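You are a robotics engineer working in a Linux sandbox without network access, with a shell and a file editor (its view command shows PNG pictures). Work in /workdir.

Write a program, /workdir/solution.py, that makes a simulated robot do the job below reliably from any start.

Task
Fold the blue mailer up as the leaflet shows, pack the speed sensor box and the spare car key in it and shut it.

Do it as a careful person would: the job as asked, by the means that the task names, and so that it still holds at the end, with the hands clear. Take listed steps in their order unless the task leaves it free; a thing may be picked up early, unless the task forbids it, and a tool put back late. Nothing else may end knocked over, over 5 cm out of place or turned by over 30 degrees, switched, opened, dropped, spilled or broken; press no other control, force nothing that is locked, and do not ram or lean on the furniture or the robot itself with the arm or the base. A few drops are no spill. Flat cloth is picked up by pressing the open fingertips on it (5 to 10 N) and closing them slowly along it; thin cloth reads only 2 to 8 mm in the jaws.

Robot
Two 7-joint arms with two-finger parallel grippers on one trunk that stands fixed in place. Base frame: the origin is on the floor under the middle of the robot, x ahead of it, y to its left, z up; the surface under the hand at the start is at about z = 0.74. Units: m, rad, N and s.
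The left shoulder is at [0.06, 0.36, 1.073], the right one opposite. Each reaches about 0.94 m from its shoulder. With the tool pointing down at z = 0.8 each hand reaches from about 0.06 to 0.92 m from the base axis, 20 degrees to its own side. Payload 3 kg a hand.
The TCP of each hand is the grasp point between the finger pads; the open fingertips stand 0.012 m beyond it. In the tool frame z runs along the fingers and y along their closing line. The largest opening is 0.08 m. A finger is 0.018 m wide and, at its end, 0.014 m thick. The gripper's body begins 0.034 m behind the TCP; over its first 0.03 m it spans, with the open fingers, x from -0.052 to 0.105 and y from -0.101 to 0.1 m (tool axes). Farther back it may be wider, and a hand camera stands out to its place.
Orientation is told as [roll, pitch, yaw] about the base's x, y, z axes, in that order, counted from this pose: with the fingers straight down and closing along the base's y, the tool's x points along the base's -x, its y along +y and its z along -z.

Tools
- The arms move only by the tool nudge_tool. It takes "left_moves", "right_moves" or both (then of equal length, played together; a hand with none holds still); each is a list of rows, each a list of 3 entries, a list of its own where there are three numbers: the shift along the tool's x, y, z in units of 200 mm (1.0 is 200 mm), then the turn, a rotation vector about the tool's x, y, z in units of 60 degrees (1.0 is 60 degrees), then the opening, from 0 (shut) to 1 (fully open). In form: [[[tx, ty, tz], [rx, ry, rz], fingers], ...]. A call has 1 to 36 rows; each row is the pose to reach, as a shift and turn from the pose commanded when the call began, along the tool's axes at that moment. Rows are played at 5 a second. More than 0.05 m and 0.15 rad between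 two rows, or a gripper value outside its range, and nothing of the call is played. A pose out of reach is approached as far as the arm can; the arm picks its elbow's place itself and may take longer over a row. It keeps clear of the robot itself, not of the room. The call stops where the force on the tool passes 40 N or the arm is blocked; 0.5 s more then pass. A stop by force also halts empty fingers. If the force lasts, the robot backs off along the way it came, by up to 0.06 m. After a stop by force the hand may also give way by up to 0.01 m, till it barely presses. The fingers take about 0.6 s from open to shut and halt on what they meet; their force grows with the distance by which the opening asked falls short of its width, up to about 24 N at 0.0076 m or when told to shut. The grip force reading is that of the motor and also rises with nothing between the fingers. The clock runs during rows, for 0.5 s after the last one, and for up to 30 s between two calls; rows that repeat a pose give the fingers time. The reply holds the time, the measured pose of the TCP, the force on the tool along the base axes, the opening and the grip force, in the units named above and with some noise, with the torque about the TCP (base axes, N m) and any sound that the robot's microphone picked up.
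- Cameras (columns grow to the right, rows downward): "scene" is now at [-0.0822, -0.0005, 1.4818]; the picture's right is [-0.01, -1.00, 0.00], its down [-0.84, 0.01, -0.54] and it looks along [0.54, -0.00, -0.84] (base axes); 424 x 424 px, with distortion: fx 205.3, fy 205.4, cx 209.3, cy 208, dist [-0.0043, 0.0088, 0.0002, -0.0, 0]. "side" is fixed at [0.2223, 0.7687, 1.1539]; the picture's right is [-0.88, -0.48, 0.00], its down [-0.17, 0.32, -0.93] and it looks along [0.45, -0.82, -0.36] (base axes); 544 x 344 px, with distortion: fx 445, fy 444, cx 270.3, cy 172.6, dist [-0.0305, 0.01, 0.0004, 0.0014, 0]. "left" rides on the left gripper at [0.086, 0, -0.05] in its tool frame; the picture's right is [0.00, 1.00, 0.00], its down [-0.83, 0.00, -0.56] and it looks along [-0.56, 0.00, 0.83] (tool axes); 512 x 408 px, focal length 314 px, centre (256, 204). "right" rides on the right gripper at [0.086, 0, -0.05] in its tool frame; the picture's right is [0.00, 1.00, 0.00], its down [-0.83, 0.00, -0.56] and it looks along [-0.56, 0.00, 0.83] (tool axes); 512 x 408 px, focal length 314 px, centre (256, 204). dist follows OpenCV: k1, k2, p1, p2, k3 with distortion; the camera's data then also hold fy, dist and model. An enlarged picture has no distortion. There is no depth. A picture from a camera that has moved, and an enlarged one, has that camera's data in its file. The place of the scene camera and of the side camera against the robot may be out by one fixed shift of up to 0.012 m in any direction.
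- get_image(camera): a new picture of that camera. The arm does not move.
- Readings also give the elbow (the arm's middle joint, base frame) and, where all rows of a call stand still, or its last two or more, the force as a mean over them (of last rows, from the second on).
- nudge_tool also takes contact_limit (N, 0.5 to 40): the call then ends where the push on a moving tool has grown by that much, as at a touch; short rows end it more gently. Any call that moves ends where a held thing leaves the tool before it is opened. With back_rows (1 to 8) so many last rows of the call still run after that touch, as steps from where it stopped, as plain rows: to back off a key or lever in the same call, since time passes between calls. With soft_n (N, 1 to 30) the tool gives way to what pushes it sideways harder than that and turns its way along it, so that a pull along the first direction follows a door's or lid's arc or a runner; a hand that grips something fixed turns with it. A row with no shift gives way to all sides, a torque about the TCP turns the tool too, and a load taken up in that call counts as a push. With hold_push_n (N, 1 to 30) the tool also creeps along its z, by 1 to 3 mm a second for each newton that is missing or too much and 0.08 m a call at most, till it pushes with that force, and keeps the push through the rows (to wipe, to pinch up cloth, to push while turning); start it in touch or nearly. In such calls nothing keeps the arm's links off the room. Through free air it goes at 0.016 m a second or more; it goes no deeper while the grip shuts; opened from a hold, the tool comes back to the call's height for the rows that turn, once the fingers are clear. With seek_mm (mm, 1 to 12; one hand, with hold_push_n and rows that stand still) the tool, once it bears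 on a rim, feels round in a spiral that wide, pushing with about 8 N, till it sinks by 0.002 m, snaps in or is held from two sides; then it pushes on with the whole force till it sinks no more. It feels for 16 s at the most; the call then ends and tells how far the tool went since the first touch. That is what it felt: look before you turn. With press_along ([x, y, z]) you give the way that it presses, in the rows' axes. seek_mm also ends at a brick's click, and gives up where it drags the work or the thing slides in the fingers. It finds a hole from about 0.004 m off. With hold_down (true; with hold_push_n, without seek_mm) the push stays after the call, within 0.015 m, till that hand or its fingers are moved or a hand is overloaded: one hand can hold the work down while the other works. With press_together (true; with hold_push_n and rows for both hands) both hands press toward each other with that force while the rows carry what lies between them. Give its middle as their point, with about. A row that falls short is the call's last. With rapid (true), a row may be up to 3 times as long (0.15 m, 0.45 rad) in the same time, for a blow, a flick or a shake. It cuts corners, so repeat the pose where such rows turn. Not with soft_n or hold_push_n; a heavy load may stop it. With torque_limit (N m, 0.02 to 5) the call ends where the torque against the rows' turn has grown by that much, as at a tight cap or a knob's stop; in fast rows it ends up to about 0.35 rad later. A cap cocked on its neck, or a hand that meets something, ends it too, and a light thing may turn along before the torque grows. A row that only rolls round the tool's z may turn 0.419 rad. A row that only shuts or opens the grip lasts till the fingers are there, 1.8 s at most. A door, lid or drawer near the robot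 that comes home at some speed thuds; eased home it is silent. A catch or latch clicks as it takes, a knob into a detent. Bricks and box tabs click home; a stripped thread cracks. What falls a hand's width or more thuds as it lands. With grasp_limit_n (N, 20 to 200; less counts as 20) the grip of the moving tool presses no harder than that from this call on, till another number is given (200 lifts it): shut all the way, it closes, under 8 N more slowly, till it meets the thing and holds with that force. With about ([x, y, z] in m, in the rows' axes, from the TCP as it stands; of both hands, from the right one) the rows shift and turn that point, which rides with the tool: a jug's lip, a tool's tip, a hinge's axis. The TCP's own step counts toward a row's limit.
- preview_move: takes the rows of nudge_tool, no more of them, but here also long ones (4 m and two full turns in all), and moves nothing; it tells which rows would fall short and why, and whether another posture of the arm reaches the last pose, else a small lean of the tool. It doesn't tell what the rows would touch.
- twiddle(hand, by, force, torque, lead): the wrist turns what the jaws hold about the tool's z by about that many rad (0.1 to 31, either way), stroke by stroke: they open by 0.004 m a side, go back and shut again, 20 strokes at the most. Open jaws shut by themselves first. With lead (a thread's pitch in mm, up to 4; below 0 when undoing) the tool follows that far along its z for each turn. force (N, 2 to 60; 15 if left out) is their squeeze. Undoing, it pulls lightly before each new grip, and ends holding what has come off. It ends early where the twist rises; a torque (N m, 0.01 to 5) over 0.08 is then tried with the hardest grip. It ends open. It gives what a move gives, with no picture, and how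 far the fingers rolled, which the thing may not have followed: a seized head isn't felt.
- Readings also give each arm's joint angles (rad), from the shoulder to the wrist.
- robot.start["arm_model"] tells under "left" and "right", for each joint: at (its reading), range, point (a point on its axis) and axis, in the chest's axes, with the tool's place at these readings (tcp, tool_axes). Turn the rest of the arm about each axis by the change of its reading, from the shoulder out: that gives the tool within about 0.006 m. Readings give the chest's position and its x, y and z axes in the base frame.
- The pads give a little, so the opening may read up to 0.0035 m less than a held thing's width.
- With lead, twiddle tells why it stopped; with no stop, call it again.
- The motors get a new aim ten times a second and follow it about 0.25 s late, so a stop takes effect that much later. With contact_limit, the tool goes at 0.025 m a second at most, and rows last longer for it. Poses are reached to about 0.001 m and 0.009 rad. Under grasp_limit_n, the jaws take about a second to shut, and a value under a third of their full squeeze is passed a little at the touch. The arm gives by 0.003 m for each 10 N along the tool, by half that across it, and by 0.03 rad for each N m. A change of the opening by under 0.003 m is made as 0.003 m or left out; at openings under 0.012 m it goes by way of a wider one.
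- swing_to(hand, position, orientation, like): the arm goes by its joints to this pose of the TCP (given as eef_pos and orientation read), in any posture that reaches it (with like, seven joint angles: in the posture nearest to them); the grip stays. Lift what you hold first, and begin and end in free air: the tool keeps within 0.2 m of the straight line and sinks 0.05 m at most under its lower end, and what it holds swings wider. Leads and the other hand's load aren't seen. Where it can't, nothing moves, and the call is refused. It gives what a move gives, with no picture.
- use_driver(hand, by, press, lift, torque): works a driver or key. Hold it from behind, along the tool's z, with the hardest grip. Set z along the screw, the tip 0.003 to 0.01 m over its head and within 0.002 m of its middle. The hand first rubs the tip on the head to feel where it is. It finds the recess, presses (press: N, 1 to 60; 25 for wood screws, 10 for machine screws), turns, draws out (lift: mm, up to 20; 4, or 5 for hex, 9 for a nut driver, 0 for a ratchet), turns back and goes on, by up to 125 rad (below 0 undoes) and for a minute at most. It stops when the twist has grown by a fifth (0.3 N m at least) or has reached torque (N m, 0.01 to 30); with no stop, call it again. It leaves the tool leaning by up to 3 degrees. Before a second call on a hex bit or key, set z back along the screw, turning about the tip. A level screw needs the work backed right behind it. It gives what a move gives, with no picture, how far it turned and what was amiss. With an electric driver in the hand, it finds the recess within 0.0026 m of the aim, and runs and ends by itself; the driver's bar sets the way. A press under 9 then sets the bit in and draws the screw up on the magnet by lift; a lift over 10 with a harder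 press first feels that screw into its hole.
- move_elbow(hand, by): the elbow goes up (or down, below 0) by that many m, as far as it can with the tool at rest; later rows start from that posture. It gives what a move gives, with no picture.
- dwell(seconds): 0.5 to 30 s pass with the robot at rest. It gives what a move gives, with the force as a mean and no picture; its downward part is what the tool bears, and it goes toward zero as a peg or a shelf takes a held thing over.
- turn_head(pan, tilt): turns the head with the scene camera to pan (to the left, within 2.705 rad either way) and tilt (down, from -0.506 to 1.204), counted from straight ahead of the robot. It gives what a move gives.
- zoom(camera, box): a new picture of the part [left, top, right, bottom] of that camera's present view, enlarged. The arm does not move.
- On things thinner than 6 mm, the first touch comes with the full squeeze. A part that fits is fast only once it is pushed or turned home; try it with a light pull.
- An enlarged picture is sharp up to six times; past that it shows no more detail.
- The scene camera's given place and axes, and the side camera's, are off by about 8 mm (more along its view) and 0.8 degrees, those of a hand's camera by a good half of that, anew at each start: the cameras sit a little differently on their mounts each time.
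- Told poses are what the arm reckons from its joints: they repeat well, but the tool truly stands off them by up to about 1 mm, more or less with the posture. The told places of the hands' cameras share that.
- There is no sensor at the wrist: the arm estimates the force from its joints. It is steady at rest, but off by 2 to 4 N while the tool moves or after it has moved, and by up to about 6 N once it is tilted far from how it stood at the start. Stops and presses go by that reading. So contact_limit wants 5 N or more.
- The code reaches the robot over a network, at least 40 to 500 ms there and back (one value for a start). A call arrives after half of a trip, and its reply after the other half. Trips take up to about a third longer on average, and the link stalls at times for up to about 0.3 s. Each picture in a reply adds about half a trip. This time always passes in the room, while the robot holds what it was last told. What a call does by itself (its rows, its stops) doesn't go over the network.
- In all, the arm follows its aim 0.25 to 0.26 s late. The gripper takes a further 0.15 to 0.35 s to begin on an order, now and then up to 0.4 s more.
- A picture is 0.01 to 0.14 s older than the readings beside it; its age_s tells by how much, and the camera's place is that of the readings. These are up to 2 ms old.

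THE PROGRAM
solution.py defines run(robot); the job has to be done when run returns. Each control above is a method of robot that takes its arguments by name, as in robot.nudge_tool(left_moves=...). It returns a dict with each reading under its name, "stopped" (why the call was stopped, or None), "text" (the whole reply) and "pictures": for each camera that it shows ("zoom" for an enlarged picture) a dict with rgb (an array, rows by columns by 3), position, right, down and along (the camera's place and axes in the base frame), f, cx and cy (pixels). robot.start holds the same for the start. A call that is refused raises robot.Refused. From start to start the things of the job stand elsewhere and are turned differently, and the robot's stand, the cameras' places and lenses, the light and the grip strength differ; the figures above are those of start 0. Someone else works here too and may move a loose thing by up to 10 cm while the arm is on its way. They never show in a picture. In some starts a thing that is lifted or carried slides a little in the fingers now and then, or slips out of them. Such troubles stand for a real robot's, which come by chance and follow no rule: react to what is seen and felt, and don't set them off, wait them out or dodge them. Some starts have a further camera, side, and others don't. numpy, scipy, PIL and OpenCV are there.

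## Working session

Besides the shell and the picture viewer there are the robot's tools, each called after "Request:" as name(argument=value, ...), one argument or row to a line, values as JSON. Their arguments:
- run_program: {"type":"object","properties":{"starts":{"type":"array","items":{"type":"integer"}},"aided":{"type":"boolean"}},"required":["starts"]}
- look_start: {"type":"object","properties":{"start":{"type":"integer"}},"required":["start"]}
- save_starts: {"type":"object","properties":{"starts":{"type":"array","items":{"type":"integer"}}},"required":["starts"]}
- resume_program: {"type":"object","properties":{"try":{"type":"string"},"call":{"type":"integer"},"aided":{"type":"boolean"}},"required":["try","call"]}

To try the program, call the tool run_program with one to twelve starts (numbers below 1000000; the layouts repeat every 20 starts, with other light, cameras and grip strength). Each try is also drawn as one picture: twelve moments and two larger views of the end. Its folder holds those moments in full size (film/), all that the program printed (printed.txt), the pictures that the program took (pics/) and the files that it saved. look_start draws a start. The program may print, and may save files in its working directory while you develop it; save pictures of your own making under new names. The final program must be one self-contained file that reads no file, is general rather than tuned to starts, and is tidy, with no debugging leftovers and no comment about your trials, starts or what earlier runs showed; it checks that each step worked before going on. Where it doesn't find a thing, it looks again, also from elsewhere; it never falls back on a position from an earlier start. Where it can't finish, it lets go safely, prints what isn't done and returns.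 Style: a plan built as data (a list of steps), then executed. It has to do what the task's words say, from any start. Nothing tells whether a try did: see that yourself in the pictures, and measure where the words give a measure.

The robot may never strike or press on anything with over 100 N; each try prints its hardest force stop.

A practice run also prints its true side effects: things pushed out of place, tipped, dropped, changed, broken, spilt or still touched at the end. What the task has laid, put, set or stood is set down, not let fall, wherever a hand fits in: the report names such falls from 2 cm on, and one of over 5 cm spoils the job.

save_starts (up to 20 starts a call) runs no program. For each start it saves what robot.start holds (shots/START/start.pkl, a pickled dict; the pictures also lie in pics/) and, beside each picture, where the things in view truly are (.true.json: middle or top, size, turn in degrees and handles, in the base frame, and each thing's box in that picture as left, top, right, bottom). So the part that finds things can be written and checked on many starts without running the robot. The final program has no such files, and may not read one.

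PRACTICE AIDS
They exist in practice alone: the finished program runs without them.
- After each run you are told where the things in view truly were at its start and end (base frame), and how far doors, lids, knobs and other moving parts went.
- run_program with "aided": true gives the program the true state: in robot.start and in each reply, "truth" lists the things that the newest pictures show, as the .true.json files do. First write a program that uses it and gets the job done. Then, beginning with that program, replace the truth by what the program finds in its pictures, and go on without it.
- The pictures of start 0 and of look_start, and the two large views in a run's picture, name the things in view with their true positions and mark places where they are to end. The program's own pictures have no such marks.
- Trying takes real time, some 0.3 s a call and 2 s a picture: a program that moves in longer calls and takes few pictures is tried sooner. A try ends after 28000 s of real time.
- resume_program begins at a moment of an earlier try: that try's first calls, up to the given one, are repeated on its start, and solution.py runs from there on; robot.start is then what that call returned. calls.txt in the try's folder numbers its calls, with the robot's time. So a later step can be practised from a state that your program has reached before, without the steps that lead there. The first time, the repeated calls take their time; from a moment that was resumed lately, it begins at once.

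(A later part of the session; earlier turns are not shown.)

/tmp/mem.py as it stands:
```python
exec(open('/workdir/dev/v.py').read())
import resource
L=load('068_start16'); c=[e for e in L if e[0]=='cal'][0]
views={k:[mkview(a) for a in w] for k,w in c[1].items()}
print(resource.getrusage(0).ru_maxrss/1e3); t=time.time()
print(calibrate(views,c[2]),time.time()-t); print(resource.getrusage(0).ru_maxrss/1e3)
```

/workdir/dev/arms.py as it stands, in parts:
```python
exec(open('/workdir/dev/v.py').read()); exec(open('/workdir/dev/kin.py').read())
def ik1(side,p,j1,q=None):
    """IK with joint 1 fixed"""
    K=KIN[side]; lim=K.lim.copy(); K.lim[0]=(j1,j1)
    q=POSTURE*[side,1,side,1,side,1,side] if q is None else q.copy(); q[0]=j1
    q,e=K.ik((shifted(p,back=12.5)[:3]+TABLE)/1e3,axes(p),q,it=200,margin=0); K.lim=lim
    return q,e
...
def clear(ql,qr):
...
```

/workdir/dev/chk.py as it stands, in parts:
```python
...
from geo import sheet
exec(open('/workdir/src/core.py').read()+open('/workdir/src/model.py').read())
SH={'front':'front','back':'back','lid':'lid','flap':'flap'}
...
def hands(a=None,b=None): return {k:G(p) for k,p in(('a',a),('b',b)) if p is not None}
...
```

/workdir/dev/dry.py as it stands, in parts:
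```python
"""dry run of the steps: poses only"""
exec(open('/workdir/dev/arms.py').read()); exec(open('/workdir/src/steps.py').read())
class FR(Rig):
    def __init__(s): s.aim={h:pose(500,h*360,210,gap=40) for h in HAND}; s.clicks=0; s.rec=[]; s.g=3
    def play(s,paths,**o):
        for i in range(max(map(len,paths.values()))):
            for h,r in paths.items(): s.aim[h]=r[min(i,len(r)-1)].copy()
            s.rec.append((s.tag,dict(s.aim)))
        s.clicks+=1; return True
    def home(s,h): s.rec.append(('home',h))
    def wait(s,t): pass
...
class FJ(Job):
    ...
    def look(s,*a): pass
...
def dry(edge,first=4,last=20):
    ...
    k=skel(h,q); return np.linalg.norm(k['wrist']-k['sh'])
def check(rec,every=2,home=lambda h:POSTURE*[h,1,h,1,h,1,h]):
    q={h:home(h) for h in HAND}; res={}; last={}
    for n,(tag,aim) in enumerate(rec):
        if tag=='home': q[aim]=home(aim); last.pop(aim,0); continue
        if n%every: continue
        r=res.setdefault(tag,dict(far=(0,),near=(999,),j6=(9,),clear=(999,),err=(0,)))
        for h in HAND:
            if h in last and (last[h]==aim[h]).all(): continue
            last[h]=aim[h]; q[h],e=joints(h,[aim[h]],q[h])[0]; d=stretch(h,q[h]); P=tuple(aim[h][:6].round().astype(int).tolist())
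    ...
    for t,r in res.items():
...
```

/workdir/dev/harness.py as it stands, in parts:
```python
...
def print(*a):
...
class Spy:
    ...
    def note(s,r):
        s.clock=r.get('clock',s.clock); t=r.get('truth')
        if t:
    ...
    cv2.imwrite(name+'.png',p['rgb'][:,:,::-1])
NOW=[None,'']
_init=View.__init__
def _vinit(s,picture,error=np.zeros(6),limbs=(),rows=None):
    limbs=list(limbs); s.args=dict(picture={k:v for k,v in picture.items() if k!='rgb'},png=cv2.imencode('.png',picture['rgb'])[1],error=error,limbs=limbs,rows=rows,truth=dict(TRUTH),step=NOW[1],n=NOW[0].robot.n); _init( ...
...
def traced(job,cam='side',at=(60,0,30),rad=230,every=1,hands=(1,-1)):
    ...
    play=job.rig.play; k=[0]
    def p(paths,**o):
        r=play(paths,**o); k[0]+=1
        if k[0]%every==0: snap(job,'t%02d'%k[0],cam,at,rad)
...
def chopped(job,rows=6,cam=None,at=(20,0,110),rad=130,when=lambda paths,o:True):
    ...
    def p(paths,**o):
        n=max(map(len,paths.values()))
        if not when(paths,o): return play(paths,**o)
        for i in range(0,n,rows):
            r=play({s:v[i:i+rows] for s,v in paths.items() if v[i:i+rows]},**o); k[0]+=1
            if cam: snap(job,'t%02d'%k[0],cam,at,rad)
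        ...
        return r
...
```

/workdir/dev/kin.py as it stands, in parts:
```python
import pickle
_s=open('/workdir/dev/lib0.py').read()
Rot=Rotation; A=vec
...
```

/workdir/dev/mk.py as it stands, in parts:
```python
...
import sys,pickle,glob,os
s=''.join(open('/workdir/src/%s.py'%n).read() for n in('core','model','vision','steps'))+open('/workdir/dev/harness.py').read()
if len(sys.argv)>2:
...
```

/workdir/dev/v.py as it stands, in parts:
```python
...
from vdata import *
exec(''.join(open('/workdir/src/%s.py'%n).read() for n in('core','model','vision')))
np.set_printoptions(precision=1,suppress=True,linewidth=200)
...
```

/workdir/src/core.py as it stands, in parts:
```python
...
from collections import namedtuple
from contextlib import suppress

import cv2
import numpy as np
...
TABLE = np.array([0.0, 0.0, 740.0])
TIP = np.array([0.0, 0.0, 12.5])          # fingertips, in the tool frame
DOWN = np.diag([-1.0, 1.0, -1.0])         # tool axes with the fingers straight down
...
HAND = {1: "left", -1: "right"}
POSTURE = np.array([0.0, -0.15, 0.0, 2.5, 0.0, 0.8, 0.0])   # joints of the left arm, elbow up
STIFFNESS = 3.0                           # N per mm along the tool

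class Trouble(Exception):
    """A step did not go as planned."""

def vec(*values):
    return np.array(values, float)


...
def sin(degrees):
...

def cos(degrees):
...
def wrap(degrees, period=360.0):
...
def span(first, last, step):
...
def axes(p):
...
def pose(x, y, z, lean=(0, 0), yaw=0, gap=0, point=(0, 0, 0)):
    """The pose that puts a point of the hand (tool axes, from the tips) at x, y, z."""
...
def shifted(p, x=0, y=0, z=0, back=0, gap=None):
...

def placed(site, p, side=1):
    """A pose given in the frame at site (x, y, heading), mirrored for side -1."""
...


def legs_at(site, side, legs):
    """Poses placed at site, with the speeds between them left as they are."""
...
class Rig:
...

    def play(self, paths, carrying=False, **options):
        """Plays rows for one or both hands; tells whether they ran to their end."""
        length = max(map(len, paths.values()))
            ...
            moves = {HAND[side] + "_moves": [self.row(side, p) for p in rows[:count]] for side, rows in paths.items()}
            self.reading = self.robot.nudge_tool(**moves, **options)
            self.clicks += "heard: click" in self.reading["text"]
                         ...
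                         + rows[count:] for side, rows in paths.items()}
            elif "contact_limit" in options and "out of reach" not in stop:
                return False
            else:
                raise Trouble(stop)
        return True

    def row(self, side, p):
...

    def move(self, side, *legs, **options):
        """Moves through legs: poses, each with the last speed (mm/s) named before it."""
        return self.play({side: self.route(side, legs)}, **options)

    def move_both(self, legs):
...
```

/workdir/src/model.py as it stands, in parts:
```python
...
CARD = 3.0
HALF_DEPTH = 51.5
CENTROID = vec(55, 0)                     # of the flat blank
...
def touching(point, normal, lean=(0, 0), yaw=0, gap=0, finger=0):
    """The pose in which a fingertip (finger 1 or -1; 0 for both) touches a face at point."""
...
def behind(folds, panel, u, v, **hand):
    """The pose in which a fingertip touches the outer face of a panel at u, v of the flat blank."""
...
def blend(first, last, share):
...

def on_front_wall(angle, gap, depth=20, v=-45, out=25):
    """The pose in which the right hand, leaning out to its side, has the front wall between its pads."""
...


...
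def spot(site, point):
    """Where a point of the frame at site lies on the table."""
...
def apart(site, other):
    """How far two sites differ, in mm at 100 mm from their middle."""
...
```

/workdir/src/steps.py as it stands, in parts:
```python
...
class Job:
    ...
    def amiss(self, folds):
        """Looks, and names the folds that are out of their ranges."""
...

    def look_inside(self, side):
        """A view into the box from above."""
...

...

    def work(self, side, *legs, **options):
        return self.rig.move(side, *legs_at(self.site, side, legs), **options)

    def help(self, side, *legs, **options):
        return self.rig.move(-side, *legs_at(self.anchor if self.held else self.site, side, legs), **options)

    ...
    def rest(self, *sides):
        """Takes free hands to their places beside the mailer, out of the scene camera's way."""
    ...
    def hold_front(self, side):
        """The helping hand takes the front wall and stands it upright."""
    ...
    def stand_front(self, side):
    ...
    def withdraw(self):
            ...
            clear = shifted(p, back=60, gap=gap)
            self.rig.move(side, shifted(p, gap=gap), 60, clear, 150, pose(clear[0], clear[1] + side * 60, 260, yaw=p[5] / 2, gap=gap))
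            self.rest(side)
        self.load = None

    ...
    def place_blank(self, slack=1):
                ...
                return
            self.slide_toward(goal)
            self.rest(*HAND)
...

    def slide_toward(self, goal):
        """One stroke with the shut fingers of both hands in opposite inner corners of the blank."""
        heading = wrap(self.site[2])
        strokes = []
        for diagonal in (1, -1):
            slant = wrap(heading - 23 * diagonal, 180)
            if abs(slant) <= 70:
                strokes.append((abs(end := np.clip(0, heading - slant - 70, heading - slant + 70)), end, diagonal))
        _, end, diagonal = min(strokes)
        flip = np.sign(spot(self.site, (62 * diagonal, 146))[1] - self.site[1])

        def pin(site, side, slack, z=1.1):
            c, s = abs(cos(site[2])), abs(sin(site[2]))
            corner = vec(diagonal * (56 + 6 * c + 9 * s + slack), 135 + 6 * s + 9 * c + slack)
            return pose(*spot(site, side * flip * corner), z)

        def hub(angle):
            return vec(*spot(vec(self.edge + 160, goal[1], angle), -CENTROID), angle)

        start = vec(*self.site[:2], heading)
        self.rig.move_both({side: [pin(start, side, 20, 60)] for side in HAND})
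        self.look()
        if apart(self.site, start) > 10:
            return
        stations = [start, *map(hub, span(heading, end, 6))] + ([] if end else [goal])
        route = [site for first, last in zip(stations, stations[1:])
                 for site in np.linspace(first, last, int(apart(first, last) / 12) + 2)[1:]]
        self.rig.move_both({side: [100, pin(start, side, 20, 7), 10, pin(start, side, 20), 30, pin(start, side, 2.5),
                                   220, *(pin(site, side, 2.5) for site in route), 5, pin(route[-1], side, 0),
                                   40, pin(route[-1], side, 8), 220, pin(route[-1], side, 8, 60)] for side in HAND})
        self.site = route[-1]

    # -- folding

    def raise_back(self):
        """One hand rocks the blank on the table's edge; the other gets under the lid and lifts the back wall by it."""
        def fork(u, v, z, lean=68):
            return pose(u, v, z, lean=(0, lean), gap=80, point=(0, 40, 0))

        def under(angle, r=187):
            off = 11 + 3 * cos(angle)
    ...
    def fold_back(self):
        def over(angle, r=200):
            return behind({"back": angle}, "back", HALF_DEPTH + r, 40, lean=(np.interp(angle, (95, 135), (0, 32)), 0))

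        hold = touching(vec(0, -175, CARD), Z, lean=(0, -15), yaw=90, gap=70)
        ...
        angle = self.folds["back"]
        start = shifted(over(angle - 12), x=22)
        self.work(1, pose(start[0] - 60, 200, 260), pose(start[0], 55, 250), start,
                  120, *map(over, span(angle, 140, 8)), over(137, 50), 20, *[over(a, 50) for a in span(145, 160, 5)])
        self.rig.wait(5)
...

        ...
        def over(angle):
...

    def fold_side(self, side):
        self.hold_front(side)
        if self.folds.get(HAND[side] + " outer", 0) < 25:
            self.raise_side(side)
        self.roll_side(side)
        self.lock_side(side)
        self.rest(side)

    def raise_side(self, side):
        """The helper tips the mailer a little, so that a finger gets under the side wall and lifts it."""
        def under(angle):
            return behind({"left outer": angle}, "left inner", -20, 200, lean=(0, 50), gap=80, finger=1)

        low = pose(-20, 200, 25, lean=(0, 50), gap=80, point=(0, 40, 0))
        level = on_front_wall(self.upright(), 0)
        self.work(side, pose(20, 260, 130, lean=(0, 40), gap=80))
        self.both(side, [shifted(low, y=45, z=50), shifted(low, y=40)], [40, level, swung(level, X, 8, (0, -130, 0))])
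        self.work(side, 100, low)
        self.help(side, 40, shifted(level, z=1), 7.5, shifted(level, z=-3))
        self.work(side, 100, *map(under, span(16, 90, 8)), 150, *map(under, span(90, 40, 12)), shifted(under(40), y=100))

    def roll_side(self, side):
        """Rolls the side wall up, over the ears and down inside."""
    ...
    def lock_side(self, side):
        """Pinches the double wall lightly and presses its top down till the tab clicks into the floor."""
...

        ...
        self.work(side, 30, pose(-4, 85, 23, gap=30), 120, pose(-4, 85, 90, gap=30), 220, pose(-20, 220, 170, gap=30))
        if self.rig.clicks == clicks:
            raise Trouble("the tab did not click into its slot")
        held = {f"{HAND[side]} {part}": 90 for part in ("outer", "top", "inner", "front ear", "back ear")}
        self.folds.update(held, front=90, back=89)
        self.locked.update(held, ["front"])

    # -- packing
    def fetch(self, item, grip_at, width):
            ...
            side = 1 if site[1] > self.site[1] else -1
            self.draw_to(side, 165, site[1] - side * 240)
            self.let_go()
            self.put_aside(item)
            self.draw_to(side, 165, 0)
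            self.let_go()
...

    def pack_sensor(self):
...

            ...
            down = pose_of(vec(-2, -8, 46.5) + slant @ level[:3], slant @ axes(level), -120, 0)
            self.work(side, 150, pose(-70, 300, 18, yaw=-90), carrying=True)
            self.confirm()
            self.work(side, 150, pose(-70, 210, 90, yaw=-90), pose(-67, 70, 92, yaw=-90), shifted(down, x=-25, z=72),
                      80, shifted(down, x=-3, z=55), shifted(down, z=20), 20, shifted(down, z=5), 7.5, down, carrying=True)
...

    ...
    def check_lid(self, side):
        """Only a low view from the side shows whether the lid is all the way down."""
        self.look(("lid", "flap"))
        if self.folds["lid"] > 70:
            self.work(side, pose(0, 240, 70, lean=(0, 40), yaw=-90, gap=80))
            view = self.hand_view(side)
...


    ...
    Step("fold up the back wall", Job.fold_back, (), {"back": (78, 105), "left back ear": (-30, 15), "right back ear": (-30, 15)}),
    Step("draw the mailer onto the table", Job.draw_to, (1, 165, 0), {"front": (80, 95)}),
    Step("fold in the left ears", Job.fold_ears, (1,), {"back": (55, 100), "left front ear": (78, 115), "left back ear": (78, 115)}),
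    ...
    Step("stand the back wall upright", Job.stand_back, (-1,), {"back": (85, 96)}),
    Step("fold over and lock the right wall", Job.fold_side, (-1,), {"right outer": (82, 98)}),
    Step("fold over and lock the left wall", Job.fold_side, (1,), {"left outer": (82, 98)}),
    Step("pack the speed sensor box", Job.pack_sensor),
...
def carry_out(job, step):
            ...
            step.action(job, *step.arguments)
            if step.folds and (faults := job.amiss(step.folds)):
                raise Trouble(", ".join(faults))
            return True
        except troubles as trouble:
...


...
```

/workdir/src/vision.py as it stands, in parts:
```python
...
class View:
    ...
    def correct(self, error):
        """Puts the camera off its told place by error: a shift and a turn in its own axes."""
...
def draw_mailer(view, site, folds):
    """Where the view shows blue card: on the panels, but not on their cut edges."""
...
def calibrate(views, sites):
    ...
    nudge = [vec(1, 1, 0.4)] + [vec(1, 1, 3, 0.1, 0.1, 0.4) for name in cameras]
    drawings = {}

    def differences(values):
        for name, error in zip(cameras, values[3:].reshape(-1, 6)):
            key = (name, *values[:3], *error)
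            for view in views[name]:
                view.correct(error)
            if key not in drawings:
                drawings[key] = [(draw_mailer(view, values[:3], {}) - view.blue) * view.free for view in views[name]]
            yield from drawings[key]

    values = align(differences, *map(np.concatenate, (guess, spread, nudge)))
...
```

```bash
cd /workdir && python3 - <<'E'
import re
def sub(f,a,b,n=1):
    s=open(f).read(); assert s.count(a)>=1,(f,a); open(f,'w').write(s.replace(a,b) if n==0 else s.replace(a,b,n))
# calibrate cache
sub('src/vision.py','''    drawings = {}

    def differences(values):
        for name, error in zip(cameras, values[3:].reshape(-1, 6)):
            key = (name, *values[:3], *error)
            for view in views[name]:
                view.correct(error)
            if key not in drawings:
                drawings[key] = [(draw_mailer(view, values[:3], {}) - view.blue) * view.free for view in views[name]]
            yield from drawings[key]
''','''
    @lru_cache(maxsize=12)
    def seen_by(name, site, error):
        for view in views[name]:
            view.correct(vec(*error))
        return [(draw_mailer(view, site, {}) - view.blue) * view.free for view in views[name]]

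    def differences(values):
        for name, error in zip(cameras, values[3:].reshape(-1, 6)):
            yield from seen_by(name, tuple(values[:3]), tuple(error))
''')
sub('src/core.py','from contextlib import suppress\n','from contextlib import suppress\nfrom functools import lru_cache\n')
sub('src/model.py','v=-45, out=25','v=-50, out=32')
E
python3 /tmp/mem.py; cat > /tmp/a.py <<'E'
__name__='x'; exec(open('/workdir/dev/dry.py').read())
rec=dry(410)
for a in(0,0.4,0.8):
    print(a); check(rec,home=lambda h:vec(a,-0.15,-a,2.5,0,.8,0)*[h,1,h,1,h,1,h])
E
python3 /tmp/a.py | sed 's/np.float64//g' | cut -c1-150
```

```text
160.524
(array([714.9, 102.3, 127.3]), {'scene': array([-0.2, -1.5, -5.3, -0.5,  0.3, -0.2]), 'left': array([ 0.7, -5.9, -2.4,  0. , -0.1, -0.2]), 'right': array([ 3.9, -1.4, -6.3, -0.4,  0.1, -0.3])}) 6.974552631378174
650.812
0
4 raise_back far 603 near 296 j6 -0.05 clear (18, 'cam', 'l7') 
5 fold_front far 468 near 270 j6 0.13 clear (12, 'palm', 'cam') 
6 fold_back far 645 near 335 j6 0.14 clear (4, 'palm', 'cap') 
7 draw_to far 467 near 277 j6 0.21 clear (999,) 
8 fold_ears far 556 near 364 j6 0.22 clear (57, 'cap', 'cap') 
9 fold_ears far 568 near 364 j6 0.22 clear (60, 'cap', 'cap') 
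10 stand_back far 669 near 375 j6 0.74 clear (52, 'cap', 'cam') 
11 fold_side far 506 near 375 j6 0.22 clear (5, 'cap', 'cap') 
12 fold_side far 506 near 375 j6 0.27 clear (5, 'cap', 'cap') 
13 pack_sensor far 508 near 375 j6 0.25 clear (199, 'palm', 'palm') 
14 settle_sensor far 619 near 375 j6 0.27 clear (999,) 
15 pack_key far 534 near 360 j6 0.19 clear (179, 'palm', 'palm') 
16 fold_wing far 609 near 378 j6 0.11 clear (30, 'cap', 'cap') 
17 fold_wing far 612 near 310 j6 0.11 clear (8, 'palm', 'cam') 
18 fold_flap far 625 near 375 j6 0.74 clear (88, 'l7', 'cam') 
19 shut far 668 near 374 j6 0.33 clear (15, 'cap', 'l7') 
0.4
4 raise_back far 604 near 298 j6 -0.05 clear (18, 'cam', 'l7') 
5 fold_front far 471 near 270 j6 0.13 clear (12, 'palm', 'cam') ERR (1, (362, 137, 78, -22, 0, 0))
6 fold_back far 645 near 334 j6 0.04 clear (24, 'palm', 'cap') 
7 draw_to far 463 near 282 j6 0.2 clear (999,) 
8 fold_ears far 560 near 365 j6 0.35 clear (50, 'cap', 'cap') 
9 fold_ears far 563 near 364 j6 0.13 clear (76, 'cap', 'cap') 
10 stand_back far 670 near 375 j6 0.75 clear (44, 'cap', 'cam') 
11 fold_side far 503 near 375 j6 0.36 clear (22, 'cap', 'cap') 
12 fold_side far 511 near 375 j6 0.11 clear (1, 'cap', 'cap') 
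13 pack_sensor far 513 near 373 j6 0.13 clear (199, 'palm', 'palm') 
14 settle_sensor far 616 near 375 j6 0.13 clear (999,) 
15 pack_key far 540 near 360 j6 0.21 clear (179, 'palm', 'palm') 
16 fold_wing far 613 near 378 j6 0.12 clear (46, 'cap', 'cap') 
17 fold_wing far 607 near 313 j6 0.03 clear (8, 'palm', 'cam') 
18 fold_flap far 623 near 375 j6 0.74 clear (88, 'l7', 'cam') 
19 shut far 668 near 374 j6 0.33 clear (8, 'cap', 'l7') 
0.8
4 raise_back far 604 near 302 j6 0.28 clear (18, 'cam', 'l7') 
5 fold_front far 476 near 270 j6 ((-0.56), (351, 92, -17, -35, 0, 0)) clear (12, 'palm', 'cam') ERR (6, (362, 137, 78, -22, 0, 0))
6 fold_back far 647 near 330 j6 0.01 clear (53, 'palm', 'cap') 
7 draw_to far 456 near 287 j6 0.06 clear (999,) 
8 fold_ears far 563 near 365 j6 0.23 clear (45, 'cap', 'cap') 
9 fold_ears far 559 near 364 j6 0.1 clear (79, 'palm', 'palm') 
10 stand_back far 672 near 377 j6 0.77 clear (42, 'cap', 'cam') 
11 fold_side far 503 near 375 j6 0.32 clear (32, 'palm', 'palm') 
12 fold_side far 518 near 375 j6 0.08 clear (32, 'palm', 'palm') 
13 pack_sensor far 503 near 375 j6 -0.14 clear (198, 'l7', 'cap') 
14 settle_sensor far 613 near 375 j6 0.09 clear (999,) 
15 pack_key far 545 near 360 j6 0.28 clear (179, 'palm', 'palm') 
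16 fold_wing far 615 near 379 j6 0.09 clear (53, 'palm', 'l7') 
17 fold_wing far 603 near 315 j6 ((-0.58), (596, -48, 124, -37, -27, 0)) clear (7, 'palm', 'cam') ERR (9, (611, -39, 124, -43, -25, 0))
18 fold_flap far 623 near 377 j6 0.77 clear (88, 'l7', 'cam') 
19 shut far 670 near 374 j6 0.33 clear (4, 'cap', 'l7') 
```

```bash
cd /workdir && cat > dev/x69.py <<'E'
def test(job):
    global POSTURE
    np.set_printoptions(precision=2)
    r=job.rig; job.edge=410; job.site=vec(585,0,0)
    def J(t): print(t,*[np.array(r.reading[n+'_joint angles']) for n in HAND.values()],*[np.array(r.reading[n+'_elbow']) for n in HAND.values()])
    for a in(0,0.5,1.0):
        POSTURE=vec(a,-0.15,-a,2.5,0,.8,0)
        for side in(-1,1):
            job.rest(*HAND); J('rest %s %s'%(a,side))
            job.help(side,pose(-40,-240,190,yaw=45,gap=40),shifted(on_front_wall(90,0),z=60))
            job.work(side,pose(20,260,130,lean=(0,40),gap=80),pose(-4,200,83,lean=(0,22),gap=10),pose(-4,110,83,gap=10)); J('   lock')
            job.work(side,30,pose(-4,110,90,gap=10),pose(-4,110,83,gap=10),pose(-4,110,90,gap=10),pose(-4,110,83,gap=10)); r.wait(3); J('   later')
            if a==0:
                r.reading=job.robot.move_elbow(hand=HAND[side],by=-0.03); J('   elbow'); print(r.reading['text'][:200])
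                job.work(side,30,pose(-4,110,90,gap=10),pose(-4,110,83,gap=10),pose(-4,110,90,gap=10),pose(-4,110,83,gap=10)); J('   later')
            job.help(side,pose(-60,-220,190,yaw=45,gap=40))
E
python3 dev/mk.py dev/x69.py
```

```text
(no output)
```

Request:
run_program(
  starts=[0],
  aided=true,
)

```text
start 0: the program ran to its end; ended at 131 s after 52 calls; force stops 0; side effects: none; picture: runs/069_start0/film.png
truly, at the start (base frame, m): blue mailer middle [0.609, 0.064, 0.741], turned -63.0 degrees; speed sensor box middle [0.615, 0.286, 0.75], turned 163.0 degrees; blue mailer inside top [0.612, 0.065, 0.743], turned -63.0 degrees; spare car key middle [0.542, -0.191, 0.748], turned -29.0 degrees; blue mailer left inner wall middle [0.524, 0.229, 0.741], turned to -0.0 degrees (shut 90.0, open 0.0); blue mailer left wall top middle [0.539, 0.2, 0.741], turned to -0.0 degrees (shut 90.0, open 0.0); blue mailer left outer wall middle [0.555, 0.169, 0.741], turned to -0.0 degrees (shut 90.0, open 0.0); blue mailer left back ear middle [0.632, 0.196, 0.741], turned to 0.0 degrees (shut 90.0, open 0.0); blue mailer left front ear middle [0.488, 0.122, 0.741], turned to -0.0 degrees (shut 90.0, open 0.0); blue mailer right front ear middle [0.586, -0.069, 0.741], turned to -0.0 degrees (shut 90.0, open 0.0); blue mailer left lid wing middle [0.708, 0.226, 0.741], turned to 0.0 degrees (shut 90.0, open 0.0); blue mailer right inner wall middle [0.694, -0.102, 0.741], turned to -0.0 degrees (shut 90.0, open 0.0); blue mailer right wall top middle [0.679, -0.072, 0.741], turned to -0.0 degrees (shut 90.0, open 0.0); blue mailer right outer wall middle [0.663, -0.042, 0.741], turned to -0.0 degrees (shut 90.0, open 0.0); blue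 mailer back wall middle [0.682, 0.101, 0.741], turned to -0.0 degrees (shut 90.0, open 0.0); blue mailer front wall middle [0.536, 0.026, 0.741], turned to 0.0 degrees (shut 90.0, open 0.0)
truly, at the end (base frame, m): blue mailer middle [0.609, 0.064, 0.741], turned -63.0 degrees; speed sensor box middle [0.615, 0.286, 0.75], turned 163.0 degrees; blue mailer inside top [0.612, 0.065, 0.743], turned -63.0 degrees; spare car key middle [0.542, -0.191, 0.748], turned -29.0 degrees; blue mailer left outer wall middle [0.555, 0.169, 0.741], turned to -0.0 degrees (shut 90.0, open 0.0); blue mailer left front ear middle [0.488, 0.122, 0.741], turned to -0.0 degrees (shut 90.0, open 0.0); blue mailer front wall middle [0.536, 0.026, 0.741], turned to 0.0 degrees (shut 90.0, open 0.0); blue mailer left wall top middle [0.539, 0.2, 0.741], turned to -0.0 degrees (shut 90.0, open 0.0); blue mailer left back ear middle [0.632, 0.196, 0.741], turned to 0.0 degrees (shut 90.0, open 0.0); blue mailer back wall middle [0.682, 0.101, 0.741], turned to -0.0 degrees (shut 90.0, open 0.0); blue mailer left inner wall middle [0.524, 0.229, 0.741], turned to -0.0 degrees (shut 90.0, open 0.0); blue mailer left lid wing middle [0.708, 0.226, 0.741], turned to 0.0 degrees (shut 90.0, open 0.0); blue mailer right outer wall middle [0.663, -0.042, 0.741], turned to -0.0 degrees (shut 90.0, open 0.0); blue mailer lid middle [0.753, 0.138, 0.741], turned to -0.0 degrees (shut 90.0, open 0.0); blue mailer right front ear middle [0.586, -0.069, 0.741], turned to -0.0 degrees (shut 90.0, open 0.0); blue mailer right back ear middle [0.73, 0.005, 0.741], turned to 0.0 degrees (shut 90.0, open 0.0)
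truly, parts that move: blue mailer left inner wall turns from 90 (shut) to 0 (open) degrees: -0 at the start, -0 to -0 on the way, -0 at the end; blue mailer left wall top turns from 90 (shut) to 0 (open) degrees: -0 at the start, -0 to -0 on the way, -0 at the end; blue mailer left outer wall turns from 90 (shut) to 0 (open) degrees: -0 at the start, -0 to -0 on the way, -0 at the end; blue mailer left back ear turns from 90 (shut) to 0 (open) degrees: 0 at the start, 0 to 0 on the way, 0 at the end; blue mailer left front ear turns from 90 (shut) to 0 (open) degrees: -0 at the start, -0 to -0 on the way, -0 at the end; blue mailer right front ear turns from 90 (shut) to 0 (open) degrees: -0 at the start, -0 to -0 on the way, -0 at the end; blue mailer left lid wing turns from 90 (shut) to 0 (open) degrees: 0 at the start, 0 to 0 on the way, 0 at the end; blue mailer right inner wall turns from 90 (shut) to 0 (open) degrees: -0 at the start, -0 to -0 on the way, -0 at the end
9]
rest 0 1 [ 0.01 -0.13 -0.01  2.53 -0.    0.74  0.  ] [ 0.   -0.13 -0.    2.53  0.01  0.74  0.  ] [0.1  0.36 1.4 ] [ 0.1  -0.36  1.4 ]
   lock [ 0.66  0.46 -0.2   2.12  0.16  0.58  0.34] [-0.01  0.42  0.55  2.27  0.89  0.36 -1.92] [0.24 0.24 1.32] [ 0.25 -0.32  1.33]
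   later [ 0.65  0.46 -0.2   2.12  0.16  0.57  0.34] [-0.01  0.42  0.55  2.27  0.89  0.36 -1.92] [0.24 0.24 1.32] [ 0.25 -0.32  1.33]
   elbow [ 1.24  0.64 -0.79  2.08  0.7   0.71 -0.02] [-0.01  0.42  0.55  2.27  0.89  0.36 -1.91] [0.19 0.16 1.29] [ 0.25 -0.32  1.33]
clock: 44.8
left_eef_pos: [0.5807, 0.1095, 0.8355]
left_orientation: [0.0, -0.003, -0.003]
left_contact_force: [0.0, 1.1, 0.9]
left_wrist_torque: [-0.08, -0.04, -0.09]
left_opening: 0.0102
left_finger
   later [ 1.23  0.64 -0.78  2.08  0.69  0.7  -0.01] [-0.01  0.42  0.55  2.27  0.89  0.36 -1.92] [0.19 0.16 1.29] [ 0.25 -0.32  1.33]
rest 0.5 -1 [ 0.42 -0.14 -0.42  2.52 -0.08  0.75  0.06] [-0.43 -0.14  0.43  2.53  0.09  0.74 -0.07] [0.1  0.38 1.4 ] [ 0.1  -0.34  1.4 ]
   lock [ 0.43  0.36  0.09  2.24  1.1   0.5  -2.04] [ 0.39  0.46  0.06  2.11 -0.07  0.57  0.5 ] [0.23 0.27 1.34] [ 0.26 -0.28  1.32]
   later [ 0.43  0.36  0.09  2.24  1.1   0.5  -2.04] [ 0.38  0.46  0.07  2.12 -0.06  0.57  0.5 ] [0.23 0.27 1.34] [ 0.25 -0.28  1.32]
rest 0.5 1 [ 0.37 -0.14 -0.38  2.53 -0.07  0.74  0.05] [-0.37 -0.14  0.38  2.53  0.07  0.74 -0.05] [0.1  0.38 1.4 ] [ 0.1  -0.34  1.4 ]
   lock [ 0.97  0.52 -0.52  2.1   0.42  0.62  0.17] [-0.42  0.58  0.92  2.33  0.31  0.23 -1.51] [0.22 0.2  1.31] [ 0.28 -0.39  1.31]
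   later [ 0.96  0.52 -0.51  2.1   0.42  0.61  0.16] [-0.42  0.58  0.91  2.33  0.31  0.23 -1.51] [0.22 0.2  1.31] [ 0.28 -0.39  1.31]
rest 1.0 -1 [ 0.8  -0.18 -0.81  2.52 -0.2   0.75  0.14] [-0.86 -0.19  0.87  2.52  0.21  0.76 -0.16] [0.1  0.4  1.39] [ 0.1  -0.31  1.39]
   lock [ 0.77  0.38 -0.25  2.23  1.24  0.6  -2.11] [ 0.18  0.47  0.26  2.11 -0.22  0.58  0.6 ] [0.21 0.24 1.34] [ 0.27 -0.3   1.32]
   later [ 0.77  0.38 -0.26  2.23  1.24  0.6  -2.11] [ 0.18  0.47  0.26  2.12 -0.21  0.58  0.6 ] [0.21 0.24 1.34] [ 0.27 -0.3   1.32]
rest 1.0 1 [ 0.78 -0.18 -0.79  2.52 -0.19  0.75  0.14] [-0.86 -0.2   0.87  2.52  0.22  0.76 -0.16] [0.1  0.4  1.39] [ 0.1  -0.31  1.39]
   lock [ 1.26  0.66 -0.82  2.07  0.73  0.72 -0.02] [-0.59  0.73  1.    2.33 -0.26  0.23 -1.08] [0.19 0.15 1.29] [ 0.3  -0.44  1.28]
   later [ 1.25  0.65 -0.81  2.07  0.73  0.72 -0.03] [-0.59  0.73  1.    2.33 -0.26  0.23 -1.08] [0.19 0.15 1.29] [ 0.3  -0.44  1.28]
marks end:52
```

```bash
cd /workdir
cat > /tmp/a.py <<'E'
__name__='x'; exec(open('/workdir/dev/dry.py').read())
rec=dry(410)
for a in(0.4,0.7):
    print(a); check(rec,home=lambda h:vec(-a,-0.15,a,2.5,0,.8,0))
E
python3 /tmp/a.py | sed 's/np.float64//g' | cut -c1-150
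```

```text
0.4
4 raise_back far 600 near 298 j6 -0.05 clear (18, 'cam', 'l7') 
5 fold_front far 471 near 270 j6 0.13 clear (12, 'palm', 'cam') 
6 fold_back far 647 near 334 j6 0.04 clear (24, 'palm', 'cap') 
7 draw_to far 463 near 282 j6 0.2 clear (999,) 
8 fold_ears far 551 near 364 j6 0.13 clear (76, 'cap', 'cap') 
9 fold_ears far 563 near 364 j6 0.07 clear (79, 'palm', 'palm') 
10 stand_back far 670 near 375 j6 0.75 clear (89, 'cap', 'cam') 
11 fold_side far 503 near 375 j6 0.06 clear (29, 'cap', 'cap') 
12 fold_side far 504 near 375 j6 0.11 clear (30, 'cap', 'cap') 
13 pack_sensor far 505 near 375 j6 0.13 clear (199, 'palm', 'palm') 
14 settle_sensor far 616 near 375 j6 0.13 clear (999,) 
15 pack_key far 540 near 360 j6 0.21 clear (179, 'palm', 'palm') 
16 fold_wing far 605 near 378 j6 -0.12 clear (52, 'cap', 'cap') 
17 fold_wing far 607 near 307 j6 0.03 clear (8, 'palm', 'cam') 
18 fold_flap far 623 near 375 j6 0.74 clear (88, 'l7', 'cam') 
19 shut far 668 near 375 j6 0.51 clear (27, 'cap', 'l7') 
0.7
4 raise_back far 594 near 302 j6 0.27 clear (18, 'cam', 'l7') 
5 fold_front far 475 near (241, (362, 137, 78, -22, 0, 0)) j6 ((-0.5), (351, 92, -17, -35, 0, 0)) clear (12, 'palm', 'cam') 
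6 fold_back far 648 near 332 j6 0.01 clear (46, 'palm', 'cap') 
7 draw_to far 458 near 286 j6 0.12 clear (999,) 
8 fold_ears far 548 near 364 j6 0.11 clear (79, 'palm', 'palm') 
9 fold_ears far 560 near 364 j6 0.04 clear (79, 'palm', 'palm') 
10 stand_back far 672 near 376 j6 0.76 clear (106, 'l7', 'palm') 
11 fold_side far 503 near 375 j6 0.03 clear (32, 'palm', 'palm') 
12 fold_side far 503 near 375 j6 0.08 clear (32, 'palm', 'palm') 
13 pack_sensor far 503 near 375 j6 0.1 clear (199, 'palm', 'palm') 
14 settle_sensor far 614 near 375 j6 0.09 clear (999,) 
15 pack_key far 544 near 360 j6 0.26 clear (179, 'palm', 'palm') 
16 fold_wing far 602 near 379 j6 ((-0.58), (603, 43, 124, -42, 25, 0)) clear (53, 'palm', 'l7') ERR (9, (611, 39, 124, -43, 25, 0))
17 fold_wing far 604 near 305 j6 ((-0.58), (596, -48, 124, -37, -27, 0)) clear (7, 'palm', 'cam') ERR (9, (611, -39, 124, -43, -25, 0))
18 fold_flap far 623 near 376 j6 0.76 clear (88, 'l7', 'cam') 
19 shut far 669 near 360 j6 -0.27 clear (37, 'cap', 'l7') 
```

```bash
cd /workdir && cat > dev/ed.py <<'E'
def sub(f,a,b,n=1):
    f='/workdir/src/%s.py'%f if '/' not in f else f
    s=open(f).read(); assert s.count(a)>=1,(f,a); assert n==0 or s.count(a)==1,('many',a); open(f,'w').write(s.replace(a,b))
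def func(f,name,new):
    """replace a whole def (method or function)"""
    import re
    f='/workdir/src/%s.py'%f; s=open(f).read(); m=re.search(r'^( *)def %s\('%name,s,re.M); ind=m.group(1)
    e=re.compile(r'\n\n+(?= {0,%d}\S)'%len(ind)).search(s,m.end()); end=e.start() if e else len(s.rstrip('\n'))
    open(f,'w').write(s[:m.start()]+new.strip('\n')+s[end:])
E
python3 - <<'E'
exec(open('/workdir/dev/ed.py').read())
sub('core','POSTURE = np.array([0.0, -0.15, 0.0, 2.5, 0.0, 0.8, 0.0])   # joints of the left arm, elbow up\n','')
func('core','home','''
    def home(self, side, elbow_out=0.35):
        """Gives a free hand its aim anew as an absolute pose, with the elbow up and turned out by that many rad."""
        p = self.aim[side]
        self.reading = self.robot.swing_to(
            hand=HAND[side], position=((shifted(p, back=TIP[2])[:3] + TABLE) / 1000).tolist(),
            orientation=Rotation.from_matrix(axes(p) @ DOWN).as_euler("xyz").tolist(),
            like=[-elbow_out, -0.15, elbow_out, 2.5, 0.0, 0.8, 0.0])
''')
sub('core','''def placed(site, p, side=1):''','''def in_reach(side, p):
    """Whether a hand that points down gets to a place on the table."""
    return np.linalg.norm(p[:2] - (60, side * 360)) < 785


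def placed(site, p, side=1):''')
func('steps','draw_to','''
    def draw_to(self, side, y):
        """The helping hand draws the mailer by its front wall to where both arms work well."""
        self.hold_front(side)
        lifted = shifted(on_front_wall(88 if self.locked else 83, 0), z=2)
        goal = vec(np.clip(600, self.edge + 95, self.edge + 180), y, 0)
        self.help(side, 60, lifted)
        self.site = self.anchor = goal
        self.help(side, 80, lifted, carrying=True)
        self.stand_front(side)
        self.look()
        if apart(self.site, goal) > 20:
            raise Trouble("the mailer did not come along")
''')
sub('steps','self.draw_to(side, 165, site[1] - side * 240)','self.draw_to(side, site[1] - side * 240)')
sub('steps','self.draw_to(side, 165, 0)','self.draw_to(side, 0)')
sub('steps','Job.draw_to, (1, 165, 0), {"front": (80, 95)})','Job.draw_to, (1, 0))')
sub('steps','''            self.rig.move(side, shifted(p, gap=gap), 60, clear, 150, pose(clear[0], clear[1] + side * 60, 260, yaw=p[5] / 2, gap=gap))
''','''            self.rig.move(side, shifted(p, gap=gap))
            for speed, q in ((60, clear), (150, pose(min(clear[0], 770), clear[1] + side * 60, 250, yaw=p[5] / 2, gap=gap))):
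                with suppress(OutOfReach):
                    self.rig.move(side, speed, q)
''')
sub('core','''def vec(*values):''','''class OutOfReach(Trouble):
    """A hand fell short of its pose."""


def vec(*values):''')
sub('core','''            elif "contact_limit" in options and "out of reach" not in stop:
                return False
            else:
                raise Trouble(stop)
        return True
''','''            else:
                raise (OutOfReach if "out of reach" in stop else Trouble)(stop)
''')
sub('core','''    def play(self, paths, carrying=False, **options):
        """Plays rows for one or both hands; tells whether they ran to their end."""''','''    def play(self, paths, carrying=False):
        """Plays rows for one or both hands. Only a hand that is carrying minds what leaves its fingers."""''')
sub('core','nudge_tool(**moves, **options)','nudge_tool(**moves)')
sub('core','''    def move(self, side, *legs, **options):''','''    def move(self, side, *legs, carrying=False):''')
sub('core','return self.play({side: self.route(side, legs)}, **options)','self.play({side: self.route(side, legs)}, carrying)')
sub('steps','''    def work(self, side, *legs, **options):
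        return self.rig.move(side, *legs_at(self.site, side, legs), **options)''','''    def work(self, side, *legs, carrying=False):
        self.rig.move(side, *legs_at(self.site, side, legs), carrying=carrying)''')
sub('steps','''    def help(self, side, *legs, **options):
        return self.rig.move(-side, *legs_at(self.anchor if self.held else self.site, side, legs), **options)''','''    def help(self, side, *legs, carrying=False):
        self.rig.move(-side, *legs_at(self.anchor if self.held else self.site, side, legs), carrying=carrying)''')
func('steps','slide_toward','''
    def slide_toward(self, goal):
        """One stroke with the shut fingers of both hands in opposite inner corners of the blank."""
        def pin(site, side, slack, z=1.1):
            c, s = abs(cos(site[2])), abs(sin(site[2]))
            corner = vec(diagonal * (56 + 6 * c + 9 * s + slack), 135 + 6 * s + 9 * c + slack)
            return pose(*spot(site, side * np.sign(cos(site[2] - 23 * diagonal)) * corner), z)

        def hub(angle):
            """Where the blank is turned; on a far table, toward the hand that has to reach farther."""
            inside, aside = blend((160, 0), (120, 110), (self.edge - 430) / 90)
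            return vec(self.edge + inside - CENTROID[0] * cos(angle),
                       goal[1] - aside * sin(wrap(angle - 23 * diagonal, 180)), angle)

        heading = wrap(self.site[2])
        start = vec(*self.site[:2], heading)
        strokes = []
        for diagonal in (1, -1):
            slant = wrap(heading - 23 * diagonal, 180)
            if abs(slant) <= 70 and all(in_reach(side, pin(start, side, 20)) for side in HAND):
                strokes.append((abs(end := np.clip(0, heading - slant - 70, heading - slant + 70)), end, diagonal))
        if not strokes:
            self.pull_nearer()
            return
        _, end, diagonal = min(strokes)
        self.rig.move_both({side: [pin(start, side, 20, 60)] for side in HAND})
        self.look()
        if apart(self.site, start) > 10:
            return
        stations = [start, *map(hub, span(heading, end, 6))] + ([] if end else [goal])
        route = [site for first, last in zip(stations, stations[1:])
                 for site in np.linspace(first, last, int(apart(first, last) / 12) + 2)[1:]]
        self.rig.move_both({side: [100, pin(start, side, 20, 7), 10, pin(start, side, 20), 30, pin(start, side, 2.5),
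                                   220, *(pin(site, side, 2.5) for site in route), 5, pin(route[-1], side, 0),
                                   40, pin(route[-1], side, 8), 220, pin(route[-1], side, 8, 60)] for side in HAND})
        self.site = route[-1]

    def pull_nearer(self):
        """Where the blank's corners are out of reach, a hand presses on its middle and drags it."""
        middle = spot(self.site, CENTROID)
        side = 1 if middle[1] > 0 else -1
        press = shifted(touching(vec(*middle, CARD), Z, lean=(-15, 0)), z=-10 / STIFFNESS)
        end = vec(self.edge + 110, side * 110, *press[2:])
        self.rig.move(side, shifted(press, z=60), 60, shifted(press, z=8), 7.5, press, 40, end, shifted(end, z=15), 220, shifted(end, z=80))
''')
sub('steps','''            return behind({"back": angle}, "back", HALF_DEPTH + r, 40, lean=(np.interp(angle, (95, 135), (0, 32)), 0))
''','''            lean = np.interp(angle, (95, 135), (0, 32)), np.interp(angle, (45, 80), (30, 0))
            return behind({"back": angle}, "back", HALF_DEPTH + r, 40, lean=lean)
''')
sub('steps','''        start = shifted(over(angle - 12), x=22)
        self.work(1, pose(start[0] - 60, 200, 260), pose(start[0], 55, 250), start,
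''','''        start = shifted(over(angle - 12), x=10)
        self.work(1, pose(start[0] - 60, 200, 260), shifted(start, y=15, z=75), start,
''')
func('steps','fold_side','''
    def fold_side(self, side):
        outer, top, inner = (f"{HAND[side]} {part}" for part in ("outer", "top", "inner"))
        pinched_before = top in self.folds
        self.hold_front(side)
        self.rig.home(side, elbow_out=0.7)
        if self.folds.get(outer, 0) < 25:
            self.folds[outer] = 0
            self.raise_side(side)
        if self.folds[outer] < 80:
            self.roll_side(side)
        else:
            self.work(side, pose(-20, 220, 170, gap=30), pose(-4, 85, 90, gap=30), 60, pose(-4, 85, 23, gap=30))
        ears = [f"{HAND[side]} {wall} ear" for wall in ("front", "back")]
        self.folds.update(dict.fromkeys((outer, top, inner, *ears), 90), front=90, back=89)
        clicked = self.lock_side(side)
        self.rest(side)
        self.check({outer: (82, 98)})
        if not clicked and not pinched_before:
            raise Trouble("the tab did not click into its slot")
        self.locked.update((outer, top, inner, *ears), ["back" if self.locked else "front"])
''')
sub('steps','''        if self.rig.clicks == clicks:
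            raise Trouble("the tab did not click into its slot")
        held = {f"{HAND[side]} {part}": 90 for part in ("outer", "top", "inner", "front ear", "back ear")}
        self.folds.update(held, front=90, back=89)
        self.locked.update(held, ["front"])
''','''        return self.rig.clicks > clicks
''')
sub('steps','''    def look_inside(self, side):''','''    def check(self, folds):
        if folds and (faults := self.amiss(folds)):
            raise Trouble(", ".join(faults))

    def look_inside(self, side):''')
sub('steps','''            if step.folds and (faults := job.amiss(step.folds)):
                raise Trouble(", ".join(faults))
''','''            job.check(step.folds)
''')
sub('steps','Job.fold_side, (-1,), {"right outer": (82, 98)})','Job.fold_side, (-1,))')
sub('steps','Job.fold_side, (1,), {"left outer": (82, 98)})','Job.fold_side, (1,))')
sub('steps','pose(0, 240, 70, lean=(0, 40), yaw=-90, gap=80)','pose(0, 155, 205, lean=(0, 28), yaw=-90, gap=80)')
sub('steps','Only a low view from the side shows','Only a view from the side shows')
sub('steps','''self.work(side, 150, pose(-70, 300, 18, yaw=-90), carrying=True)''','''self.work(side, 150, pose(-40, 300, 18, yaw=-90), carrying=True)''')
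sub('steps','''self.work(side, 150, pose(-70, 210, 90, yaw=-90), pose(-67''','''self.work(side, 150, pose(-55, 210, 90, yaw=-90), pose(-67, 165, 92, yaw=-90), pose(-67''')
# harness / dry
sub('/workdir/dev/kin.py',"_s=open(","POSTURE=vec(-.35,-.15,.35,2.5,0,.8,0)\n_s=open(")
sub('/workdir/dev/kin.py',"POSTURE*[side,1,side,1,side,1,side]","POSTURE.copy()")
sub('/workdir/dev/arms.py',"POSTURE*[side,1,side,1,side,1,side]","POSTURE.copy()")
sub('/workdir/dev/dry.py',"def home(s,h): s.rec.append(('home',h))","def home(s,h,elbow_out=.35): s.rec.append(('home',(h,elbow_out)))")
sub('/workdir/dev/dry.py',"def play(s,paths,**o):","def play(s,paths,*a,**o):")
sub('/workdir/dev/dry.py',"home=lambda h:POSTURE*[h,1,h,1,h,1,h]","home=lambda h,a=.35:vec(-a,-.15,a,2.5,0,.8,0)")
sub('/workdir/dev/dry.py',"q[aim]=home(aim); last.pop(aim,0)","q[aim[0]]=home(*aim); last.pop(aim[0],0)")
sub('/workdir/dev/harness.py',"def p(paths,**o):\n        r=play(paths,**o)","def p(paths,*a,**o):\n        r=play(paths,*a,**o)")
sub('/workdir/dev/harness.py',"def p(paths,**o):\n        n=","def p(paths,*a,**o):\n        n=")
sub('/workdir/dev/harness.py',"return play(paths,**o)","return play(paths,*a,**o)")
sub('/workdir/dev/harness.py',"if v[i:i+rows]},**o)","if v[i:i+rows]},*a,**o)")
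sub('/workdir/dev/harness.py',"s.clock=r.get('clock',s.clock);","s.clock=r.get('clock',s.clock); 'left_joint angles' in r and LOG.append(('q',s.n,NOW[1],r['left_joint angles'],r['right_joint angles'],r['left_contact_force'],r['right_contact_force']));")
sub('/workdir/dev/harness.py',"NOW=[None,'']\n","")
sub('/workdir/dev/harness.py',"NCALL=0\n","NCALL=0\nNOW=[None,'']\n")
E
python3 dev/dry.py 390 450 525 2>&1 | sed 's/np.float64//g' | cut -c1-170
```

```text
edge 390
4 raise_back far 585 near 280 j6 -0.09 clear (18, 'cam', 'l7') 
5 fold_front far 455 near (231, (342, 137, 78, -22, 0, 0)) j6 ((-0.49), (331, 92, -17, -35, 0, 0)) clear (12, 'palm', 'cam') 
6 fold_back far 580 near 317 j6 0.03 clear (9, 'palm', 'cap') 
7 draw_to far 462 near (262, (387, -181, 158, -4, -12, 63)) j6 0.19 clear (999,) 
8 fold_ears far 548 near 352 j6 0.13 clear (70, 'cap', 'cap') 
9 fold_ears far 560 near 352 j6 0.08 clear (79, 'palm', 'palm') 
10 stand_back far 661 near 386 j6 0.78 clear (73, 'cap', 'cam') 
11 fold_side far 499 near 355 j6 0.07 clear (32, 'palm', 'palm') 
12 fold_side far 498 near 356 j6 0.13 clear (34, 'cap', 'cap') 
13 pack_sensor far 502 near 355 j6 0.15 clear (200, 'palm', 'palm') 
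14 settle_sensor far 612 near 356 j6 0.14 clear (999,) 
15 pack_key far 536 near 340 j6 0.17 clear (182, 'palm', 'palm') 
16 fold_wing far 601 near 362 j6 -0.01 clear (43, 'cap', 'cap') 
17 fold_wing far 603 near 295 j6 -0.28 clear (8, 'palm', 'cam') 
18 fold_flap far 619 near 356 j6 0.74 clear (88, 'l7', 'cam') 
19 shut far 664 near 355 j6 -0.28 clear (23, 'cap', 'l7') 
edge 450
4 raise_back far 631 near 332 j6 0.13 clear (18, 'cam', 'l7') 
5 fold_front far 503 near 303 j6 0.16 clear (12, 'palm', 'cam') 
6 fold_back far 630 near 368 j6 0.1 clear (43, 'palm', 'cap') 
7 draw_to far 477 near 317 j6 0.15 clear (999,) 
8 fold_ears far 574 near 394 j6 0.17 clear (79, 'palm', 'palm') 
9 fold_ears far 585 near 394 j6 0.11 clear (79, 'palm', 'palm') 
10 stand_back far 687 near 438 j6 0.8 clear (100, 'cap', 'cam') 
11 fold_side far 525 near 413 j6 0.09 clear (32, 'palm', 'palm') 
12 fold_side far 525 near 411 j6 0.15 clear (34, 'palm', 'palm') 
13 pack_sensor far 525 near 411 j6 0.17 clear (198, 'palm', 'palm') 
14 settle_sensor far 639 near 411 j6 0.16 clear (999,) 
15 pack_key far 557 near 399 j6 0.27 clear (178, 'palm', 'palm') 
16 fold_wing far 628 near 415 j6 ((-0.58), (616, 55, 123, -32, 29, 0)) clear (53, 'palm', 'l7') ERR (1, (636, 39, 124, -43, 25, 0))
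17 fold_wing far 628 near 344 j6 ((-0.58), (616, -55, 123, -32, -29, 0)) clear (8, 'palm', 'cam') ERR (2, (636, -39, 124, -43, -25, 0))
18 fold_flap far 654 near 439 j6 0.85 clear (88, 'l7', 'cam') 
19 shut far 690 near 392 j6 0.3 clear (31, 'cap', 'l7') 
edge 525
4 raise_back far (695, (808, 27, 84, 0, 68, 0)) near 399 j6 0.17 clear (18, 'cam', 'l7') 
5 fold_front far 565 near 352 j6 0.13 clear (12, 'palm', 'cam') 
6 fold_back far (706, (817, 28, 76, 0, 30, 0)) near 436 j6 0.25 clear (76, 'palm', 'cap') 
7 draw_to far 487 near 379 j6 -0.26 clear (999,) 
8 fold_ears far 591 near 417 j6 0.2 clear (79, 'palm', 'palm') 
9 fold_ears far 603 near 417 j6 0.14 clear (79, 'palm', 'palm') 
10 stand_back far (710, (779, -40, 233, 0, 0, 0)) near 487 j6 0.83 clear (106, 'l7', 'palm') 
11 fold_side far 542 near 458 j6 0.13 clear (34, 'palm', 'palm') 
12 fold_side far 543 near 438 j6 0.18 clear (32, 'palm', 'palm') 
13 pack_sensor far 566 near 438 j6 0.19 clear (199, 'palm', 'palm') 
14 settle_sensor far 657 near 438 j6 0.19 clear (999,) 
15 pack_key far 572 near 461 j6 0.4 clear (186, 'palm', 'palm') 
16 fold_wing far 648 near 449 j6 ((-0.58), (641, 48, 124, -37, 27, 0)) clear (44, 'cap', 'cap') 
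17 fold_wing far 648 near 380 j6 ((-0.58), (641, -48, 124, -37, -27, 0)) clear (8, 'palm', 'cam') 
18 fold_flap far 673 near 487 j6 0.83 clear (88, 'l7', 'cam') 
19 shut far (707, (666, 15, 221, 21, 0, 90)) near 415 j6 0.26 clear (37, 'cap', 'l7') 
```

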